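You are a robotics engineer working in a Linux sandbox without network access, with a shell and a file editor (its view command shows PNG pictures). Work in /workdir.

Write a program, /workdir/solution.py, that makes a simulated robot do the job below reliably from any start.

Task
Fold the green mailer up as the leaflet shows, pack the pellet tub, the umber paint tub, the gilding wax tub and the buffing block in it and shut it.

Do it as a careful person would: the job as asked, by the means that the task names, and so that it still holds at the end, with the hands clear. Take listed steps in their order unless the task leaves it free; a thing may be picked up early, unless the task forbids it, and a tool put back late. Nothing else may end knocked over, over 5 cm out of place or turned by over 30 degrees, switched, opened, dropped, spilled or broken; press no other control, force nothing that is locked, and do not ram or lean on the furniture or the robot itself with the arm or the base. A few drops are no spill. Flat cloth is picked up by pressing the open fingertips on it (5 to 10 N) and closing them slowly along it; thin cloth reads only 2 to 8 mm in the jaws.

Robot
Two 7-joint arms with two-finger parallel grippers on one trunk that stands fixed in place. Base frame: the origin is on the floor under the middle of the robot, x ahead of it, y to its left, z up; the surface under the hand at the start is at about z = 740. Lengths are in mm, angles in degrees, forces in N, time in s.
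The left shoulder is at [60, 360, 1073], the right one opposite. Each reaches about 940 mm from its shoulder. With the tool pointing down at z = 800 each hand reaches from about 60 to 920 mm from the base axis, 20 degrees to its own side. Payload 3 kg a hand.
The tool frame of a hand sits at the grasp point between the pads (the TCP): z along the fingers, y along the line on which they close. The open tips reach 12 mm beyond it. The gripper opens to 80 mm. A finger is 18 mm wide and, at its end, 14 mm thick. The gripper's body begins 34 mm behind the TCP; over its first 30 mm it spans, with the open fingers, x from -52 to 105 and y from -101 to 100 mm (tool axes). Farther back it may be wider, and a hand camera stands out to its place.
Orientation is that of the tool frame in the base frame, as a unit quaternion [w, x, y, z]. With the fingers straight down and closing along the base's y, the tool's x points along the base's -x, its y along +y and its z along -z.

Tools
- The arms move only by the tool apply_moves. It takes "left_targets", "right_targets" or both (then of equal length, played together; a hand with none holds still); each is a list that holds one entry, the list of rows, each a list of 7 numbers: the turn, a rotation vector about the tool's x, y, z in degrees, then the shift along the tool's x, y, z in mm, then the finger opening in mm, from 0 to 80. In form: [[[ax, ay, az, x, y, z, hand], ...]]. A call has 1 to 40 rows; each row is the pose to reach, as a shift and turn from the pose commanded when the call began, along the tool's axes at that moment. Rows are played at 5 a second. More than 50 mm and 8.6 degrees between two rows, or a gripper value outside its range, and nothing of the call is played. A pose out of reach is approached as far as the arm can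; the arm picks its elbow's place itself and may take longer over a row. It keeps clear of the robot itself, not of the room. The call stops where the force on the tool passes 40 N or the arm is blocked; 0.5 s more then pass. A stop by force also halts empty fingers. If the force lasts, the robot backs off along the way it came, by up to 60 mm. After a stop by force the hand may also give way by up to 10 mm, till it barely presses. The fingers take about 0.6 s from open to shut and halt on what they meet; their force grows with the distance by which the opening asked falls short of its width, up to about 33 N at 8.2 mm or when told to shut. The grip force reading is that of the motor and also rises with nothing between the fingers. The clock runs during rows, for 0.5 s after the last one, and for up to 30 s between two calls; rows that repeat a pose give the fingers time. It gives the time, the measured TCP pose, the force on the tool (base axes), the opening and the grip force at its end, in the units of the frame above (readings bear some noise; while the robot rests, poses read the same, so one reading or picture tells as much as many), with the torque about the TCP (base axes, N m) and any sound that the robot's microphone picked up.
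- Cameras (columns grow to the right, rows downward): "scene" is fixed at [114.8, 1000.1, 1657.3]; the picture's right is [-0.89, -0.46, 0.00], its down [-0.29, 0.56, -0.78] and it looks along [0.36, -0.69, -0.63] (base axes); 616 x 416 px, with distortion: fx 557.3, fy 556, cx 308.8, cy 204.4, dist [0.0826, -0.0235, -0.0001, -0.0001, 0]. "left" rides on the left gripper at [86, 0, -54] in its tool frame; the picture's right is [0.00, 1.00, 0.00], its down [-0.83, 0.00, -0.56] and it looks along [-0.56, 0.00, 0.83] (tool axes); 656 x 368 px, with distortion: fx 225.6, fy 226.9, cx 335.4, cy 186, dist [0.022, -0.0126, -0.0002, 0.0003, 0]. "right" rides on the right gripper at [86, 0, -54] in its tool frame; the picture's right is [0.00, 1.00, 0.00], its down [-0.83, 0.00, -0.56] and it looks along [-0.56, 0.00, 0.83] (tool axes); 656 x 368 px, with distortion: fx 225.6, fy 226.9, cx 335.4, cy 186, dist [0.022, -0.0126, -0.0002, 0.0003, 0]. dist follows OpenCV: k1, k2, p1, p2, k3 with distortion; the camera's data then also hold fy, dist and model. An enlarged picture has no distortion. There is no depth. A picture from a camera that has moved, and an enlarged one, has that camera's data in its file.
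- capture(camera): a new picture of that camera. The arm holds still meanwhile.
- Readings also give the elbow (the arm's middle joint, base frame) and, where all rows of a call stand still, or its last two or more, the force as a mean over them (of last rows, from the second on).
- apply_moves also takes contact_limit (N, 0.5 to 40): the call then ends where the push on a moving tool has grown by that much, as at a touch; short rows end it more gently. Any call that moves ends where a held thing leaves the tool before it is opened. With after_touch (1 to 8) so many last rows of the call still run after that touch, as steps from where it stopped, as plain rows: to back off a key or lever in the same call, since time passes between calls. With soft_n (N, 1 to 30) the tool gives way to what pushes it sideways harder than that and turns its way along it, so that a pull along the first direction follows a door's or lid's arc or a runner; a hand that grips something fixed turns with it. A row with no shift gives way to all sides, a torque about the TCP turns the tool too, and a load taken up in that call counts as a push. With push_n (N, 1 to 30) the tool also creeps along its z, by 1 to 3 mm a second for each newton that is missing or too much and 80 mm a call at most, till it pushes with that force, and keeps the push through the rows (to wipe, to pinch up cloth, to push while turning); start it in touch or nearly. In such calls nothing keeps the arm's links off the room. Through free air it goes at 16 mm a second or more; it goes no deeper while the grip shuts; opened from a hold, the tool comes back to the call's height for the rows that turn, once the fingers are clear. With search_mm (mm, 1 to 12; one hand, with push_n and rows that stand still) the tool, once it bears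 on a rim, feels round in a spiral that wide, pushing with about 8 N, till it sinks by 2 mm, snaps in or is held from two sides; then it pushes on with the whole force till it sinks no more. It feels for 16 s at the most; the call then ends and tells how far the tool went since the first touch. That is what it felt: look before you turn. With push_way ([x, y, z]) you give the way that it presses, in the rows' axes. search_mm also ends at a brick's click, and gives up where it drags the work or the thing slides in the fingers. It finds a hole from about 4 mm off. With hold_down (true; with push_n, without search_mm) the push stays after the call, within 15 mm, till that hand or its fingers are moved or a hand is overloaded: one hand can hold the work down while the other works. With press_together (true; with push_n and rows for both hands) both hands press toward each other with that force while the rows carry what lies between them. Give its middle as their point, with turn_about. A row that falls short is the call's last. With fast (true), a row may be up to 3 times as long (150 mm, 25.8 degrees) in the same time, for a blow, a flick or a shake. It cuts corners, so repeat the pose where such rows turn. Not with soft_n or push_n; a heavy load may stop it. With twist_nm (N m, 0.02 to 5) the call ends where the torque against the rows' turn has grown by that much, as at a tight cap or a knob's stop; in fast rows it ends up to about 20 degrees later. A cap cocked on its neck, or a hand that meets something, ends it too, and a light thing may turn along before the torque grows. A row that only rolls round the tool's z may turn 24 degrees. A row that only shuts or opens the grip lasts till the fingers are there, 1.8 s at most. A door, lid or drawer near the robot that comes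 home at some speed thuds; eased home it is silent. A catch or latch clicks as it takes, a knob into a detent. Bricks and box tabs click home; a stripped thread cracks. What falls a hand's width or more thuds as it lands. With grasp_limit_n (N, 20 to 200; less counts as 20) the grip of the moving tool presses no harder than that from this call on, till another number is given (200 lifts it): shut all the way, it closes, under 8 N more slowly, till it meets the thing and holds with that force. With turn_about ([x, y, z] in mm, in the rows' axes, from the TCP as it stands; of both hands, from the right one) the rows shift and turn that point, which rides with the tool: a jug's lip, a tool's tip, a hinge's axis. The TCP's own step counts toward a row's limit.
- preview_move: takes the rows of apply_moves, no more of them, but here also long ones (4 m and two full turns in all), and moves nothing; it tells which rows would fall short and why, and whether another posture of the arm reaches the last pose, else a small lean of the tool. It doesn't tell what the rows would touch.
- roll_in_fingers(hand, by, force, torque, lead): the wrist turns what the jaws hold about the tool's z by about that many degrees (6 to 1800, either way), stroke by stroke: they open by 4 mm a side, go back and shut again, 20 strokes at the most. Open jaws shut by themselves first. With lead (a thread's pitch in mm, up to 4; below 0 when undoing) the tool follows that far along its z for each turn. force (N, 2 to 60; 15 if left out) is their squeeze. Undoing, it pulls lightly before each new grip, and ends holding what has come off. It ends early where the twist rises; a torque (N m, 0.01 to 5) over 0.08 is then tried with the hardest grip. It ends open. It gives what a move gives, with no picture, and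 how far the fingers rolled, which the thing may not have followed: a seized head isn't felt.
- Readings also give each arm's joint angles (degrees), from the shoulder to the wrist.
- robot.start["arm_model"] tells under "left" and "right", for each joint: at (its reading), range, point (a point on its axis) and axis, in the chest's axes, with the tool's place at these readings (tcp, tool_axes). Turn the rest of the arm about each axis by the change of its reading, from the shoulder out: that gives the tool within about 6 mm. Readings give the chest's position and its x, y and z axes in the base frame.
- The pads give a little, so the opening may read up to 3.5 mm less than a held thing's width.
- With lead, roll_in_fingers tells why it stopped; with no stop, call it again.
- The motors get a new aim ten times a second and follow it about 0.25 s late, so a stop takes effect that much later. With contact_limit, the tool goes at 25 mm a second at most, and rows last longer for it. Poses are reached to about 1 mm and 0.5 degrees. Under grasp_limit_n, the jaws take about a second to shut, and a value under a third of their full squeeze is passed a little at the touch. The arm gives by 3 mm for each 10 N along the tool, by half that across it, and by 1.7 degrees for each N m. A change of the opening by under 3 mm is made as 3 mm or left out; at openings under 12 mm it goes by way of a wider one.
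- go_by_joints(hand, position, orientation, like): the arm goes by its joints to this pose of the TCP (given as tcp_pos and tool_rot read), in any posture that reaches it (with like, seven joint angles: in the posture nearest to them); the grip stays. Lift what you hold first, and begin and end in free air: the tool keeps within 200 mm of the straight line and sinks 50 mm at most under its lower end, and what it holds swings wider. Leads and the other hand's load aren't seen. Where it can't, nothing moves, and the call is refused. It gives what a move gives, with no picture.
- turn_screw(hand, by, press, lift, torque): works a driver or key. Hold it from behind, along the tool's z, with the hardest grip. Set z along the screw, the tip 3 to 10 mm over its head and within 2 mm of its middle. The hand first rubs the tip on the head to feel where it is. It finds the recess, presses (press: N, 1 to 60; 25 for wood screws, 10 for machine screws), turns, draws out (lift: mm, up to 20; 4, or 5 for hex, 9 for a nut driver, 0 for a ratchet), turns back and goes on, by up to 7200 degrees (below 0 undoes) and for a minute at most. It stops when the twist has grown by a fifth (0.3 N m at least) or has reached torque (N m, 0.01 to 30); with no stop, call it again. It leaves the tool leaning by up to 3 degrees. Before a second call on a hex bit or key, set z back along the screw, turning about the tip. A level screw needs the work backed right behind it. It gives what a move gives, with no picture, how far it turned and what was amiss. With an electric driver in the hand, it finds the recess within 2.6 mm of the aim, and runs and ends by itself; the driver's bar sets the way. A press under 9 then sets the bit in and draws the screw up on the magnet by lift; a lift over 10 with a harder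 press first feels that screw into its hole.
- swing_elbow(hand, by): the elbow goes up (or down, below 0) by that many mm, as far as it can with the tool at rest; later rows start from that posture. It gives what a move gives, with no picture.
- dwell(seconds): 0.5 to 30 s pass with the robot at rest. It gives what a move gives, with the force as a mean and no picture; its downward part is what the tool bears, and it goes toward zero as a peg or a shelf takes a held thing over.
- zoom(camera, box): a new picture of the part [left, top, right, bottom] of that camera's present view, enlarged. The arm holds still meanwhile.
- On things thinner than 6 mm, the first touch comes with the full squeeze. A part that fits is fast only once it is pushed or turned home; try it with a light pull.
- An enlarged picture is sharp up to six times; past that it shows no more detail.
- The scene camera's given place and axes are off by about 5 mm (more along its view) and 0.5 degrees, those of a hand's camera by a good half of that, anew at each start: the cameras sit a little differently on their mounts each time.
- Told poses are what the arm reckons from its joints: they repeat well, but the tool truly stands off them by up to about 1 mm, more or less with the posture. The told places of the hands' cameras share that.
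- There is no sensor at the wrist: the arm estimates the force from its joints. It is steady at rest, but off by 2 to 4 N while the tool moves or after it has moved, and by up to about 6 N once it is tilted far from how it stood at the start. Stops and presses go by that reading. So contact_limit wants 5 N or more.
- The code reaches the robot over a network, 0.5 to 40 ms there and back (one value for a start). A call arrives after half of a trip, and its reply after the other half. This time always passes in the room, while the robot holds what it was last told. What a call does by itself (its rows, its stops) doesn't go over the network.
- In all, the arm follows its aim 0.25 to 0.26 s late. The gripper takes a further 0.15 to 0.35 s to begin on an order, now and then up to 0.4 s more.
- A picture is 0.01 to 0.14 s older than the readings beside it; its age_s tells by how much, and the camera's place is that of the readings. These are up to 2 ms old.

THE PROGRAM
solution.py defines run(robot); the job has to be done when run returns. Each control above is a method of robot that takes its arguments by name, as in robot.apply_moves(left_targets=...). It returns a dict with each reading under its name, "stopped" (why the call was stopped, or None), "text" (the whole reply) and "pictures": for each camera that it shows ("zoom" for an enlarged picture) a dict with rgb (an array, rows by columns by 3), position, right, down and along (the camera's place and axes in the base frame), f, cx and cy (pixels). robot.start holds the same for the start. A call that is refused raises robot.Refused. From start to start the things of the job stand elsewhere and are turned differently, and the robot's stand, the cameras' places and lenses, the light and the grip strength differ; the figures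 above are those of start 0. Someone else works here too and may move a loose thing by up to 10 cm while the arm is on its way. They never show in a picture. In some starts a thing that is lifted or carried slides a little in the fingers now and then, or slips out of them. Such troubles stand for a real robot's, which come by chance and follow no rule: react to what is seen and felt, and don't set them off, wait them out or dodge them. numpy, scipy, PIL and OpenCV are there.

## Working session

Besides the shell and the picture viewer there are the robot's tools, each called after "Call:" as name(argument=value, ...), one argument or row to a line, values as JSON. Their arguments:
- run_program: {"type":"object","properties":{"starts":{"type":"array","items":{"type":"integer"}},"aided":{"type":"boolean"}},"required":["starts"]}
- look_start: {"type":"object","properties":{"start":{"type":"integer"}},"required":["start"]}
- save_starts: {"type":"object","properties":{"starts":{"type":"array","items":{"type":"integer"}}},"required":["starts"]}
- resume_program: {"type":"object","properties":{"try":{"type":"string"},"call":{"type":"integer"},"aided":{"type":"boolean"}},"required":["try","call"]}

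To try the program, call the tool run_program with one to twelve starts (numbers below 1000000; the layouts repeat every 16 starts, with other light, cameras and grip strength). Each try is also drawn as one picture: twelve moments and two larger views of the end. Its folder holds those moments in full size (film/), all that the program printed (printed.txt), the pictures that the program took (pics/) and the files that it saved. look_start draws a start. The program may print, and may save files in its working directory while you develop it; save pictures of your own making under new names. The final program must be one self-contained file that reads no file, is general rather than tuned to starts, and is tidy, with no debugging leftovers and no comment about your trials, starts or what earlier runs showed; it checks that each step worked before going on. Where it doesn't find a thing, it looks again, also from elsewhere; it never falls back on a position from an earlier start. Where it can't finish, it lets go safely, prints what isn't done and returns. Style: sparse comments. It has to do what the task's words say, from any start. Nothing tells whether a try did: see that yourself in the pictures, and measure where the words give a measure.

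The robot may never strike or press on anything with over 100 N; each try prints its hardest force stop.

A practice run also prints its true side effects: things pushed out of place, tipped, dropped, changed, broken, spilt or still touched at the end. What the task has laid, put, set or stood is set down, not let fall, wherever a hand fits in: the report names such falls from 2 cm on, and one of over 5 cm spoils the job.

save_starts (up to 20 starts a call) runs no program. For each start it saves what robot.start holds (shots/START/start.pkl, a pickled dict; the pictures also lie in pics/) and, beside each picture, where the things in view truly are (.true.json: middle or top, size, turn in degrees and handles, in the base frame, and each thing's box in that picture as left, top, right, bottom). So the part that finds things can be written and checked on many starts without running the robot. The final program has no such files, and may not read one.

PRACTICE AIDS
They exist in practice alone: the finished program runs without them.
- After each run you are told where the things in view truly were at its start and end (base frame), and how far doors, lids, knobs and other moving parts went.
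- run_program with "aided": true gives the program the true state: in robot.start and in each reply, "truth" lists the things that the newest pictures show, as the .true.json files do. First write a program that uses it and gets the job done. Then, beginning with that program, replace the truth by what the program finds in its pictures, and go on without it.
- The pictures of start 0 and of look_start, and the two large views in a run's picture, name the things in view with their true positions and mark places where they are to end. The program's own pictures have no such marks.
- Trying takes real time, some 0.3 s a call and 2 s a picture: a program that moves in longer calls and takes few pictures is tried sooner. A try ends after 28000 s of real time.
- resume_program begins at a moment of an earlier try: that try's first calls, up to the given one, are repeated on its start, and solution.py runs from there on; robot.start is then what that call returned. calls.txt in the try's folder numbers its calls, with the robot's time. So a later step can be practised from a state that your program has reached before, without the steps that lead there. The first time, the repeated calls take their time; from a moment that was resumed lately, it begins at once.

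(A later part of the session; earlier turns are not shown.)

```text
start 108: the program ran to its end; ended at 630 s after 295 calls; force stops 0; side effects: none; picture: runs/084_start108/film.png
truly, at the start (base frame, mm): green mailer middle [618.0, 157.0, 750.0], turned -70.0 degrees; pellet tub middle [680.0, 459.0, 764.0], turned -163.0 degrees; green mailer inside top [622.0, 158.0, 752.0], turned -70.0 degrees; umber paint tub middle [536.0, -228.0, 753.0], turned -175.0 degrees; gilding wax tub middle [739.0, -98.0, 760.0], turned -108.0 degrees; buffing block middle [718.0, -163.0, 760.0], turned -170.0 degrees; green mailer left wall top middle [564.0, 307.0, 750.0], turned to -0.0 degrees (shut 90.0, open 0.0); green mailer left outer wall middle [575.0, 277.0, 750.0], turned to 0.0 degrees (shut 90.0, open 0.0); green mailer left inner wall middle [553.0, 337.0, 750.0], turned to -0.0 degrees (shut 90.0, open 0.0); green mailer left front ear middle [495.0, 242.0, 750.0], turned to -0.0 degrees (shut 90.0, open 0.0); green mailer right front ear middle [577.0, 14.0, 750.0], turned to -0.0 degrees (shut 90.0, open 0.0); green mailer left back ear middle [659.0, 300.0, 750.0], turned to 0.0 degrees (shut 90.0, open 0.0); green mailer right inner wall middle [683.0, -23.0, 750.0], turned to -0.0 degrees (shut 90.0, open 0.0); green mailer right wall top middle [672.0, 7.0, 750.0], turned to -0.0 degrees (shut 90.0, open 0.0); dial thermometer middle [738.0, -355.0, 801.0], turned -90.0 degrees; green mailer front wall middle [535.0, 127.0, 750.0], turned to 0.0 degrees (shut 90.0, open 0.0)
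truly, at the end (base frame, mm): green mailer left wall top middle [529.0, 196.0, 809.0], turned to 86.9 degrees (shut 90.0, open 0.0); green mailer right wall top middle [535.0, 5.0, 809.0], turned to 80.0 degrees (shut 90.0, open 0.0); green mailer left lid wing middle [529.0, 185.0, 786.0], turned to 95.5 degrees (shut 90.0, open 0.0); green mailer right lid wing middle [534.0, 15.0, 786.0], turned to 93.4 degrees (shut 90.0, open 0.0); green mailer left outer wall middle [529.0, 199.0, 780.0], turned to 89.5 degrees (shut 90.0, open 0.0); green mailer right outer wall middle [535.0, 2.0, 780.0], turned to 89.6 degrees (shut 90.0, open 0.0); green mailer left inner wall middle [529.0, 192.0, 780.0], turned to 92.4 degrees (shut 90.0, open 0.0); green mailer right inner wall middle [535.0, 9.0, 781.0], turned to 99.2 degrees (shut 90.0, open 0.0); green mailer lid middle [532.0, 100.0, 807.0], turned to 90.1 degrees (shut 90.0, open 0.0); green mailer tuck flap middle [476.0, 99.0, 780.0], turned to 89.5 degrees (shut 90.0, open 0.0); green mailer front wall middle [473.0, 99.0, 779.0], turned to 89.1 degrees (shut 90.0, open 0.0); green mailer back wall middle [590.0, 102.0, 780.0], turned to 91.3 degrees (shut 90.0, open 0.0)
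truly, parts that move: green mailer left wall top turns from 90 (shut) to 0 (open) degrees: -0 at the start, -0 to 99.2 on the way, 86.9 at the end; green mailer left outer wall turns from 90 (shut) to 0 (open) degrees: 0 at the start, -0.4 to 90.4 on the way, 89.5 at the end; green mailer left inner wall turns from 90 (shut) to 0 (open) degrees: -0 at the start, -0 to 109 on the way, 92.4 at the end; green mailer left front ear turns from 90 (shut) to 0 (open) degrees: -0 at the start, -0 to 139.5 on the way, 89.5 at the end; green mailer right front ear turns from 90 (shut) to 0 (open) degrees: -0 at the start, -0 to 138.1 on the way, 89.5 at the end; green mailer left back ear turns from 90 (shut) to 0 (open) degrees: 0 at the start, -1.2 to 134.7 on the way, 89.5 at the end; green mailer right inner wall turns from 90 (shut) to 0 (open) degrees: -0 at the start, -0 to 109.8 on the way, 99.2 at the end; green mailer right wall top turns from 90 (shut) to 0 (open) degrees: -0 at the start, -0.1 to 99.4 on the way, 80 at the end
The mailer is folded, packed and shut.

start 107: the program ran to its end; ended at 666 s after 322 calls; force stops 0; side effects: none; picture: runs/084_start107/film.png
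truly, at the start (base frame, mm): green mailer middle [585.0, -20.0, 750.0], turned -90.0 degrees; pellet tub middle [754.0, 204.0, 764.0], turned 32.0 degrees; green mailer inside top [589.0, -20.0, 752.0], turned -90.0 degrees; umber paint tub middle [761.0, -353.0, 762.0], turned -101.0 degrees; gilding wax tub middle [519.0, -380.0, 757.0], turned -85.0 degrees; buffing block middle [613.0, -373.0, 760.0], turned -113.0 degrees; green mailer left front ear middle [498.0, 101.0, 750.0], turned to -0.0 degrees (shut 90.0, open 0.0); green mailer front wall middle [497.0, -20.0, 750.0], turned to 0.0 degrees (shut 90.0, open 0.0); green mailer right inner wall middle [585.0, -212.0, 750.0], turned to -0.0 degrees (shut 90.0, open 0.0); green mailer left outer wall middle [584.0, 107.0, 750.0], turned to -0.0 degrees (shut 90.0, open 0.0); green mailer right wall top middle [585.0, -180.0, 750.0], turned to -0.0 degrees (shut 90.0, open 0.0); green mailer left wall top middle [584.0, 140.0, 750.0], turned to -0.0 degrees (shut 90.0, open 0.0); green mailer right front ear middle [498.0, -141.0, 750.0], turned to -0.0 degrees (shut 90.0, open 0.0); green mailer left inner wall middle [584.0, 171.0, 750.0], turned to 0.0 degrees (shut 90.0, open 0.0); green mailer right outer wall middle [585.0, -148.0, 750.0], turned to -0.0 degrees (shut 90.0, open 0.0); green mailer left back ear middle [671.0, 101.0, 750.0], turned to 0.0 degrees (shut 90.0, open 0.0)
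truly, at the end (base frame, mm): green mailer left wall top middle [526.0, 73.0, 809.0], turned to 81.8 degrees (shut 90.0, open 0.0); green mailer right wall top middle [524.0, -118.0, 809.0], turned to 80.3 degrees (shut 90.0, open 0.0); green mailer left lid wing middle [526.0, 62.0, 785.0], turned to 95.5 degrees (shut 90.0, open 0.0); green mailer right lid wing middle [524.0, -108.0, 785.0], turned to 93.4 degrees (shut 90.0, open 0.0); green mailer left outer wall middle [526.0, 76.0, 780.0], turned to 89.6 degrees (shut 90.0, open 0.0); green mailer right outer wall middle [524.0, -121.0, 780.0], turned to 89.6 degrees (shut 90.0, open 0.0); green mailer left inner wall middle [526.0, 69.0, 781.0], turned to 97.5 degrees (shut 90.0, open 0.0); green mailer right inner wall middle [524.0, -114.0, 781.0], turned to 98.9 degrees (shut 90.0, open 0.0); green mailer lid middle [525.0, -23.0, 807.0], turned to 90.6 degrees (shut 90.0, open 0.0); green mailer front wall middle [465.0, -22.0, 779.0], turned to 89.2 degrees (shut 90.0, open 0.0); green mailer tuck flap middle [468.0, -22.0, 779.0], turned to 89.0 degrees (shut 90.0, open 0.0); green mailer back wall middle [583.0, -23.0, 780.0], turned to 91.2 degrees (shut 90.0, open 0.0)
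truly, parts that move: green mailer left front ear turns from 90 (shut) to 0 (open) degrees: -0 at the start, -0 to 142.6 on the way, 89.5 at the end; green mailer front wall turns from 90 (shut) to 0 (open) degrees: 0 at the start, 0 to 125.9 on the way, 89.2 at the end; green mailer right inner wall turns from 90 (shut) to 0 (open) degrees: -0 at the start, -0 to 105.7 on the way, 98.9 at the end; green mailer left outer wall turns from 90 (shut) to 0 (open) degrees: -0 at the start, -0.2 to 90.4 on the way, 89.6 at the end; green mailer right wall top turns from 90 (shut) to 0 (open) degrees: -0 at the start, -0.1 to 99.4 on the way, 80.3 at the end; green mailer left wall top turns from 90 (shut) to 0 (open) degrees: -0 at the start, -0 to 99.3 on the way, 81.8 at the end; green mailer right front ear turns from 90 (shut) to 0 (open) degrees: -0 at the start, -0 to 135.6 on the way, 89.5 at the end; green mailer left inner wall turns from 90 (shut) to 0 (open) degrees: 0 at the start, 0 to 107.9 on the way, 97.5 at the end
The mailer is folded, packed and shut.

start 110: the program ran to its end; ended at 704 s after 351 calls; force stops 0; side effects: none; picture: runs/084_start110/film.png
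truly, at the start (base frame, mm): green mailer middle [502.0, 76.0, 750.0], turned -90.0 degrees; pellet tub middle [646.0, 342.0, 764.0], turned 89.0 degrees; green mailer inside top [506.0, 76.0, 752.0], turned -90.0 degrees; umber paint tub middle [468.0, -249.0, 762.0], turned 158.0 degrees; gilding wax tub middle [629.0, -197.0, 760.0], turned 118.0 degrees; buffing block middle [634.0, -282.0, 758.0], turned 13.0 degrees; green mailer left outer wall middle [502.0, 204.0, 750.0], turned to 0.0 degrees (shut 90.0, open 0.0); green mailer left wall top middle [502.0, 236.0, 750.0], turned to -0.0 degrees (shut 90.0, open 0.0); green mailer left front ear middle [416.0, 198.0, 750.0], turned to -0.0 degrees (shut 90.0, open 0.0); green mailer left inner wall middle [502.0, 268.0, 750.0], turned to -0.0 degrees (shut 90.0, open 0.0); green mailer left back ear middle [589.0, 197.0, 750.0], turned to 0.0 degrees (shut 90.0, open 0.0); green mailer front wall middle [414.0, 77.0, 750.0], turned to 0.0 degrees (shut 90.0, open 0.0); green mailer back wall middle [590.0, 76.0, 750.0], turned to -0.0 degrees (shut 90.0, open 0.0); packing board middle [593.0, 76.0, 744.0], turned -90.0 degrees; green mailer right inner wall middle [501.0, -115.0, 750.0], turned to -0.0 degrees (shut 90.0, open 0.0); green mailer left lid wing middle [678.0, 184.0, 750.0], turned to 0.0 degrees (shut 90.0, open 0.0)
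truly, at the end (base frame, mm): green mailer right wall top middle [528.0, -19.0, 809.0], turned to 80.5 degrees (shut 90.0, open 0.0); green mailer left wall top middle [528.0, 171.0, 809.0], turned to 81.7 degrees (shut 90.0, open 0.0); green mailer right lid wing middle [527.0, -9.0, 786.0], turned to 95.5 degrees (shut 90.0, open 0.0); green mailer left lid wing middle [528.0, 161.0, 786.0], turned to 94.8 degrees (shut 90.0, open 0.0); green mailer right outer wall middle [528.0, -23.0, 780.0], turned to 89.6 degrees (shut 90.0, open 0.0); green mailer right inner wall middle [528.0, -16.0, 781.0], turned to 98.7 degrees (shut 90.0, open 0.0); green mailer left outer wall middle [528.0, 174.0, 780.0], turned to 89.6 degrees (shut 90.0, open 0.0); green mailer left inner wall middle [528.0, 167.0, 781.0], turned to 97.5 degrees (shut 90.0, open 0.0); green mailer lid middle [528.0, 76.0, 807.0], turned to 90.5 degrees (shut 90.0, open 0.0); green mailer front wall middle [468.0, 76.0, 779.0], turned to 89.2 degrees (shut 90.0, open 0.0); green mailer tuck flap middle [471.0, 76.0, 780.0], turned to 89.1 degrees (shut 90.0, open 0.0); green mailer back wall middle [586.0, 76.0, 780.0], turned to 91.2 degrees (shut 90.0, open 0.0); packing board middle [594.0, 76.0, 744.0], turned -90.0 degrees
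truly, parts that move: green mailer left outer wall turns from 90 (shut) to 0 (open) degrees: 0 at the start, 0 to 90.4 on the way, 89.6 at the end; green mailer left wall top turns from 90 (shut) to 0 (open) degrees: -0 at the start, -0 to 99.2 on the way, 81.7 at the end; green mailer left front ear turns from 90 (shut) to 0 (open) degrees: -0 at the start, -0 to 137.7 on the way, 89.5 at the end; green mailer left inner wall turns from 90 (shut) to 0 (open) degrees: -0 at the start, -0 to 107.4 on the way, 97.5 at the end; green mailer left back ear turns from 90 (shut) to 0 (open) degrees: 0 at the start, -1.2 to 137.9 on the way, 89.5 at the end; green mailer front wall turns from 90 (shut) to 0 (open) degrees: 0 at the start, -0.2 to 128.2 on the way, 89.2 at the end; green mailer back wall turns from 90 (shut) to 0 (open) degrees: -0 at the start, -0.3 to 91.3 on the way, 91.2 at the end; green mailer right inner wall turns from 90 (shut) to 0 (open) degrees: -0 at the start, -0 to 109.1 on the way, 98.7 at the end
packing the pellet tub: the pellet tub is not between the fingers
The mailer is folded, packed and shut.

start 101: the program ran to its end; ended at 679 s after 309 calls; force stops 0; side effects: none; picture: runs/084_start101/film.png
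truly, at the start (base frame, mm): green mailer middle [683.0, -24.0, 750.0], turned 37.0 degrees; pellet tub middle [664.0, 293.0, 764.0], turned -177.0 degrees; green mailer inside top [681.0, -20.0, 752.0], turned 37.0 degrees; umber paint tub middle [743.0, -279.0, 762.0], turned -91.0 degrees; gilding wax tub middle [693.0, -345.0, 756.0], turned 87.0 degrees; buffing block middle [565.0, -351.0, 756.0], turned 172.0 degrees; green mailer lid middle [578.0, 116.0, 750.0], turned to 0.0 degrees (shut 90.0, open 0.0); green mailer tuck flap middle [528.0, 182.0, 750.0], turned to -0.0 degrees (shut 90.0, open 0.0); green mailer left lid wing middle [491.0, 51.0, 750.0], turned to 0.0 degrees (shut 90.0, open 0.0); green mailer back wall middle [630.0, 47.0, 750.0], turned to -0.0 degrees (shut 90.0, open 0.0); green mailer right lid wing middle [664.0, 182.0, 750.0], turned to 0.0 degrees (shut 90.0, open 0.0); green mailer left back ear middle [534.0, -27.0, 750.0], turned to 0.0 degrees (shut 90.0, open 0.0); green mailer right back ear middle [727.0, 118.0, 750.0], turned to 0.0 degrees (shut 90.0, open 0.0); packing board middle [687.0, 20.0, 744.0], turned -89.0 degrees; green mailer left inner wall middle [530.0, -139.0, 750.0], turned to -0.0 degrees (shut 90.0, open 0.0); green mailer left outer wall middle [581.0, -100.0, 750.0], turned to -0.0 degrees (shut 90.0, open 0.0)
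truly, at the end (base frame, mm): green mailer right wall top middle [532.0, -78.0, 809.0], turned to 80.2 degrees (shut 90.0, open 0.0); green mailer left wall top middle [526.0, 113.0, 809.0], turned to 87.1 degrees (shut 90.0, open 0.0); green mailer right lid wing middle [531.0, -68.0, 787.0], turned to 94.1 degrees (shut 90.0, open 0.0); green mailer left lid wing middle [526.0, 102.0, 787.0], turned to 95.6 degrees (shut 90.0, open 0.0); green mailer right outer wall middle [532.0, -81.0, 780.0], turned to 89.6 degrees (shut 90.0, open 0.0); green mailer right inner wall middle [532.0, -74.0, 781.0], turned to 99.0 degrees (shut 90.0, open 0.0); green mailer left outer wall middle [526.0, 116.0, 780.0], turned to 89.5 degrees (shut 90.0, open 0.0); green mailer left inner wall middle [526.0, 109.0, 780.0], turned to 92.2 degrees (shut 90.0, open 0.0); green mailer lid middle [530.0, 18.0, 808.0], turned to 89.3 degrees (shut 90.0, open 0.0); green mailer tuck flap middle [473.0, 16.0, 782.0], turned to 90.3 degrees (shut 90.0, open 0.0); green mailer front wall middle [470.0, 16.0, 779.0], turned to 89.2 degrees (shut 90.0, open 0.0); green mailer back wall middle [588.0, 19.0, 780.0], turned to 91.2 degrees (shut 90.0, open 0.0)
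truly, parts that move: green mailer lid turns from 90 (shut) to 0 (open) degrees: 0 at the start, -3.7 to 89.3 on the way, 89.3 at the end; green mailer tuck flap turns from 90 (shut) to 0 (open) degrees: -0 at the start, -0.7 to 113.6 on the way, 90.3 at the end; green mailer left lid wing turns from 90 (shut) to 0 (open) degrees: 0 at the start, 0 to 162.6 on the way, 95.6 at the end; green mailer back wall turns from 90 (shut) to 0 (open) degrees: -0 at the start, -0.5 to 91.3 on the way, 91.2 at the end; green mailer right lid wing turns from 90 (shut) to 0 (open) degrees: 0 at the start, 0 to 160.1 on the way, 94.1 at the end; green mailer left back ear turns from 90 (shut) to 0 (open) degrees: 0 at the start, -1.3 to 134.8 on the way, 89.5 at the end; green mailer right back ear turns from 90 (shut) to 0 (open) degrees: 0 at the start, -2.2 to 134.9 on the way, 89.5 at the end; green mailer left inner wall turns from 90 (shut) to 0 (open) degrees: -0 at the start, -0 to 103.5 on the way, 92.2 at the end
The mailer is folded, packed and shut.

start 100: the program ran to its end; ended at 661 s after 318 calls; force stops 0; side effects: none; picture: runs/084_start100/film.png
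truly, at the start (base frame, mm): green mailer middle [530.0, 54.0, 750.0], turned -85.0 degrees; pellet tub middle [661.0, 312.0, 764.0], turned -17.0 degrees; green mailer inside top [534.0, 54.0, 752.0], turned -85.0 degrees; umber paint tub middle [527.0, -209.0, 762.0], turned -76.0 degrees; gilding wax tub middle [552.0, -366.0, 751.0], turned -49.0 degrees; buffing block middle [725.0, -234.0, 760.0], turned 176.0 degrees; green mailer right inner wall middle [546.0, -137.0, 750.0], turned to -0.0 degrees (shut 90.0, open 0.0); green mailer right wall top middle [543.0, -106.0, 750.0], turned to -0.0 degrees (shut 90.0, open 0.0); green mailer left wall top middle [517.0, 213.0, 750.0], turned to -0.0 degrees (shut 90.0, open 0.0); green mailer left inner wall middle [515.0, 245.0, 750.0], turned to -0.0 degrees (shut 90.0, open 0.0); green mailer left outer wall middle [520.0, 181.0, 750.0], turned to 0.0 degrees (shut 90.0, open 0.0); green mailer left back ear middle [607.0, 181.0, 750.0], turned to 0.0 degrees (shut 90.0, open 0.0); green mailer right front ear middle [454.0, -74.0, 750.0], turned to -0.0 degrees (shut 90.0, open 0.0); green mailer right outer wall middle [541.0, -73.0, 750.0], turned to 0.0 degrees (shut 90.0, open 0.0); dial thermometer middle [688.0, -455.0, 801.0], turned -90.0 degrees; green mailer left front ear middle [434.0, 167.0, 750.0], turned to -0.0 degrees (shut 90.0, open 0.0)
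truly, at the end (base frame, mm): green mailer right wall top middle [532.0, -22.0, 809.0], turned to 80.6 degrees (shut 90.0, open 0.0); green mailer left wall top middle [528.0, 168.0, 809.0], turned to 81.8 degrees (shut 90.0, open 0.0); green mailer right lid wing middle [531.0, -12.0, 785.0], turned to 94.2 degrees (shut 90.0, open 0.0); green mailer left lid wing middle [528.0, 158.0, 785.0], turned to 94.8 degrees (shut 90.0, open 0.0); green mailer right outer wall middle [532.0, -25.0, 780.0], turned to 89.6 degrees (shut 90.0, open 0.0); green mailer right inner wall middle [532.0, -18.0, 781.0], turned to 98.6 degrees (shut 90.0, open 0.0); green mailer left outer wall middle [528.0, 172.0, 780.0], turned to 89.6 degrees (shut 90.0, open 0.0); green mailer left inner wall middle [528.0, 164.0, 781.0], turned to 97.4 degrees (shut 90.0, open 0.0); green mailer lid middle [530.0, 73.0, 807.0], turned to 90.7 degrees (shut 90.0, open 0.0); green mailer front wall middle [470.0, 72.0, 779.0], turned to 89.1 degrees (shut 90.0, open 0.0); green mailer tuck flap middle [473.0, 72.0, 779.0], turned to 88.9 degrees (shut 90.0, open 0.0); green mailer back wall middle [588.0, 74.0, 780.0], turned to 91.3 degrees (shut 90.0, open 0.0)
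truly, parts that move: green mailer right inner wall turns from 90 (shut) to 0 (open) degrees: -0 at the start, -0 to 107 on the way, 98.6 at the end; green mailer right wall top turns from 90 (shut) to 0 (open) degrees: -0 at the start, -0.1 to 99.1 on the way, 80.6 at the end; green mailer left wall top turns from 90 (shut) to 0 (open) degrees: -0 at the start, -0 to 99.3 on the way, 81.8 at the end; green mailer left inner wall turns from 90 (shut) to 0 (open) degrees: -0 at the start, -0 to 109.6 on the way, 97.4 at the end; green mailer left outer wall turns from 90 (shut) to 0 (open) degrees: 0 at the start, -0.2 to 90.4 on the way, 89.6 at the end; green mailer left back ear turns from 90 (shut) to 0 (open) degrees: 0 at the start, -1.2 to 139.5 on the way, 89.5 at the end; green mailer right front ear turns from 90 (shut) to 0 (open) degrees: -0 at the start, -0 to 140.4 on the way, 89.5 at the end; green mailer right outer wall turns from 90 (shut) to 0 (open) degrees: 0 at the start, -0.1 to 90.4 on the way, 89.6 at the end
The mailer is folded, packed and shut.

start 111: the program ran to its end; ended at 696 s after 341 calls; force stops 1, the hardest at 40 N; side effects: none; picture: runs/084_start111/film.png
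truly, at the start (base frame, mm): green mailer middle [477.0, 193.0, 750.0], turned -93.0 degrees; pellet tub middle [622.0, 440.0, 764.0], turned 27.0 degrees; green mailer inside top [481.0, 193.0, 752.0], turned -93.0 degrees; umber paint tub middle [434.0, -73.0, 762.0], turned -119.0 degrees; gilding wax tub middle [652.0, -19.0, 760.0], turned 100.0 degrees; buffing block middle [575.0, -89.0, 760.0], turned 89.0 degrees; green mailer right inner wall middle [467.0, 1.0, 750.0], turned to -0.0 degrees (shut 90.0, open 0.0); green mailer left outer wall middle [484.0, 320.0, 750.0], turned to 0.0 degrees (shut 90.0, open 0.0); green mailer right wall top middle [469.0, 33.0, 750.0], turned to -0.0 degrees (shut 90.0, open 0.0); green mailer right back ear middle [557.0, 67.0, 750.0], turned to 0.0 degrees (shut 90.0, open 0.0); green mailer left wall top middle [486.0, 352.0, 750.0], turned to -0.0 degrees (shut 90.0, open 0.0); green mailer left front ear middle [398.0, 318.0, 750.0], turned to -0.0 degrees (shut 90.0, open 0.0); green mailer left back ear middle [571.0, 309.0, 750.0], turned to 0.0 degrees (shut 90.0, open 0.0); green mailer left inner wall middle [488.0, 384.0, 750.0], turned to -0.0 degrees (shut 90.0, open 0.0); green mailer right lid wing middle [647.0, 75.0, 750.0], turned to 0.0 degrees (shut 90.0, open 0.0); green mailer right outer wall middle [470.0, 66.0, 750.0], turned to 0.0 degrees (shut 90.0, open 0.0)
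truly, at the end (base frame, mm): green mailer left wall top middle [525.0, 196.0, 809.0], turned to 87.5 degrees (shut 90.0, open 0.0); green mailer right wall top middle [507.0, 6.0, 809.0], turned to 81.0 degrees (shut 90.0, open 0.0); green mailer left lid wing middle [524.0, 186.0, 785.0], turned to 94.7 degrees (shut 90.0, open 0.0); green mailer right lid wing middle [508.0, 16.0, 785.0], turned to 94.8 degrees (shut 90.0, open 0.0); green mailer left outer wall middle [526.0, 199.0, 780.0], turned to 89.5 degrees (shut 90.0, open 0.0); green mailer right outer wall middle [507.0, 3.0, 780.0], turned to 89.6 degrees (shut 90.0, open 0.0); green mailer right inner wall middle [508.0, 10.0, 781.0], turned to 98.2 degrees (shut 90.0, open 0.0); green mailer left inner wall middle [525.0, 192.0, 780.0], turned to 91.8 degrees (shut 90.0, open 0.0); green mailer lid middle [517.0, 101.0, 806.0], turned to 90.9 degrees (shut 90.0, open 0.0); green mailer front wall middle [457.0, 106.0, 779.0], turned to 89.3 degrees (shut 90.0, open 0.0); green mailer tuck flap middle [460.0, 106.0, 779.0], turned to 88.7 degrees (shut 90.0, open 0.0); green mailer back wall middle [575.0, 95.0, 780.0], turned to 91.1 degrees (shut 90.0, open 0.0); packing board middle [585.0, 141.0, 744.0], turned -90.0 degrees
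truly, parts that move: green mailer right inner wall turns from 90 (shut) to 0 (open) degrees: -0 at the start, -0 to 108.4 on the way, 98.2 at the end; green mailer left outer wall turns from 90 (shut) to 0 (open) degrees: 0 at the start, 0 to 90.4 on the way, 89.5 at the end; green mailer right wall top turns from 90 (shut) to 0 (open) degrees: -0 at the start, -0.1 to 98.8 on the way, 81 at the end; green mailer right back ear turns from 90 (shut) to 0 (open) degrees: 0 at the start, -2.7 to 137.4 on the way, 89.5 at the end; green mailer left wall top turns from 90 (shut) to 0 (open) degrees: -0 at the start, -0 to 99.2 on the way, 87.5 at the end; green mailer left front ear turns from 90 (shut) to 0 (open) degrees: -0 at the start, -0 to 139.6 on the way, 89.5 at the end; green mailer left back ear turns from 90 (shut) to 0 (open) degrees: 0 at the start, -1.2 to 137.6 on the way, 89.5 at the end; green mailer left inner wall turns from 90 (shut) to 0 (open) degrees: -0 at the start, -0 to 107.6 on the way, 91.8 at the end
The mailer is folded, packed and shut.
```

View /workdir/runs/084_start103/film.png

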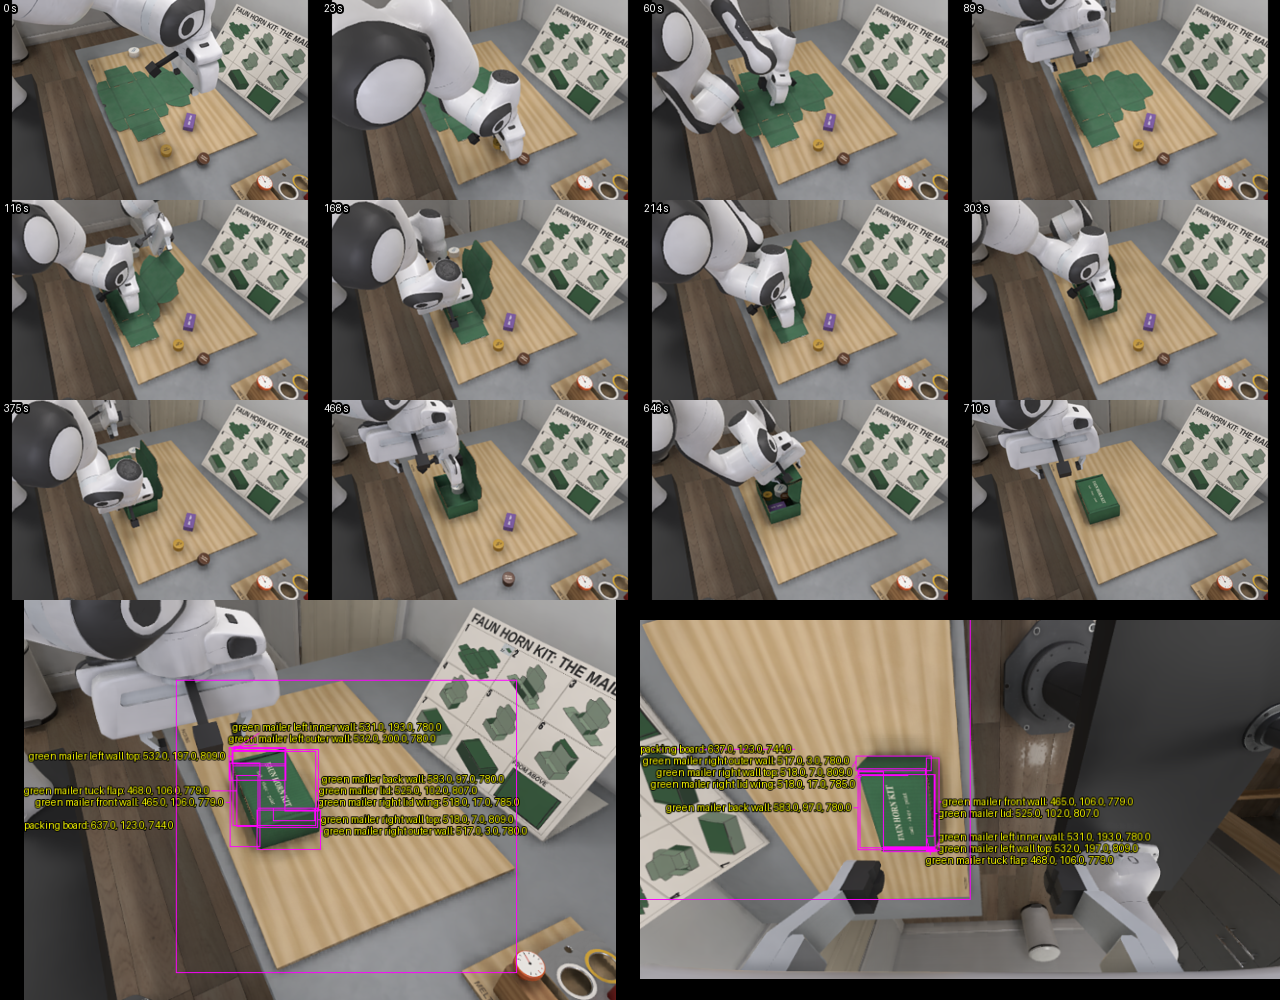

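```bash
cd /workdir && ls runs/084_start103 runs/084_start103/pics | head -80; grep -n -i "stop\|limit" runs/084_start103/calls.txt | head -20; echo; grep -n -i "passed its" runs/084_start111/calls.txt | head; head -20 runs/084_start103/calls.txt
```

```text
runs/084_start103:
calls.txt
film
film.png
pics
printed.txt
solution.py

runs/084_start103/pics:
000_left.json
000_left.png
000_right.json
000_right.png
000_scene.json
000_scene.png
002_left.json
002_left.png
003_right.json
003_right.png
005_left.json
005_left.png
006_right.json
006_right.png
009_left.json
009_left.png
010_right.json
010_right.png
013_left.json
013_left.png
014_right.json
014_right.png
016_left.json
016_left.png
017_right.json
017_right.png
019_right.json
019_right.png
032_left.json
032_left.png
033_right.json
033_right.png
035_left.json
035_left.png
036_right.json
036_right.png
049_left.json
049_left.png
050_right.json
050_right.png
067_left.json
067_left.png
068_right.json
068_right.png
098_left.json
098_left.png
099_right.json
099_right.png
106_left.json
106_left.png
107_right.json
107_right.png
123_left.json
123_left.png
124_right.json
124_right.png
141_left.json
141_left.png
142_right.json
142_right.png
163_left.json
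163_left.png
164_right.json
164_right.png
168_right.json
168_right.png
170_right.json
170_right.png
172_right.json
172_right.png
197_left.json

1 1.4 s apply_moves
2 1.5 s capture
3 1.6 s capture
4 4.6 s apply_moves
5 4.7 s capture
6 4.7 s capture
7 6.7 s apply_moves
8 6.7 s capture
9 6.8 s capture
10 12.0 s apply_moves
11 12.0 s capture
12 12.1 s capture
13 13.7 s apply_moves
14 13.8 s capture
15 13.8 s capture
16 16.0 s apply_moves
17 16.1 s capture
18 17.0 s apply_moves
19 19.0 s apply_moves
20 21.0 s apply_moves
```

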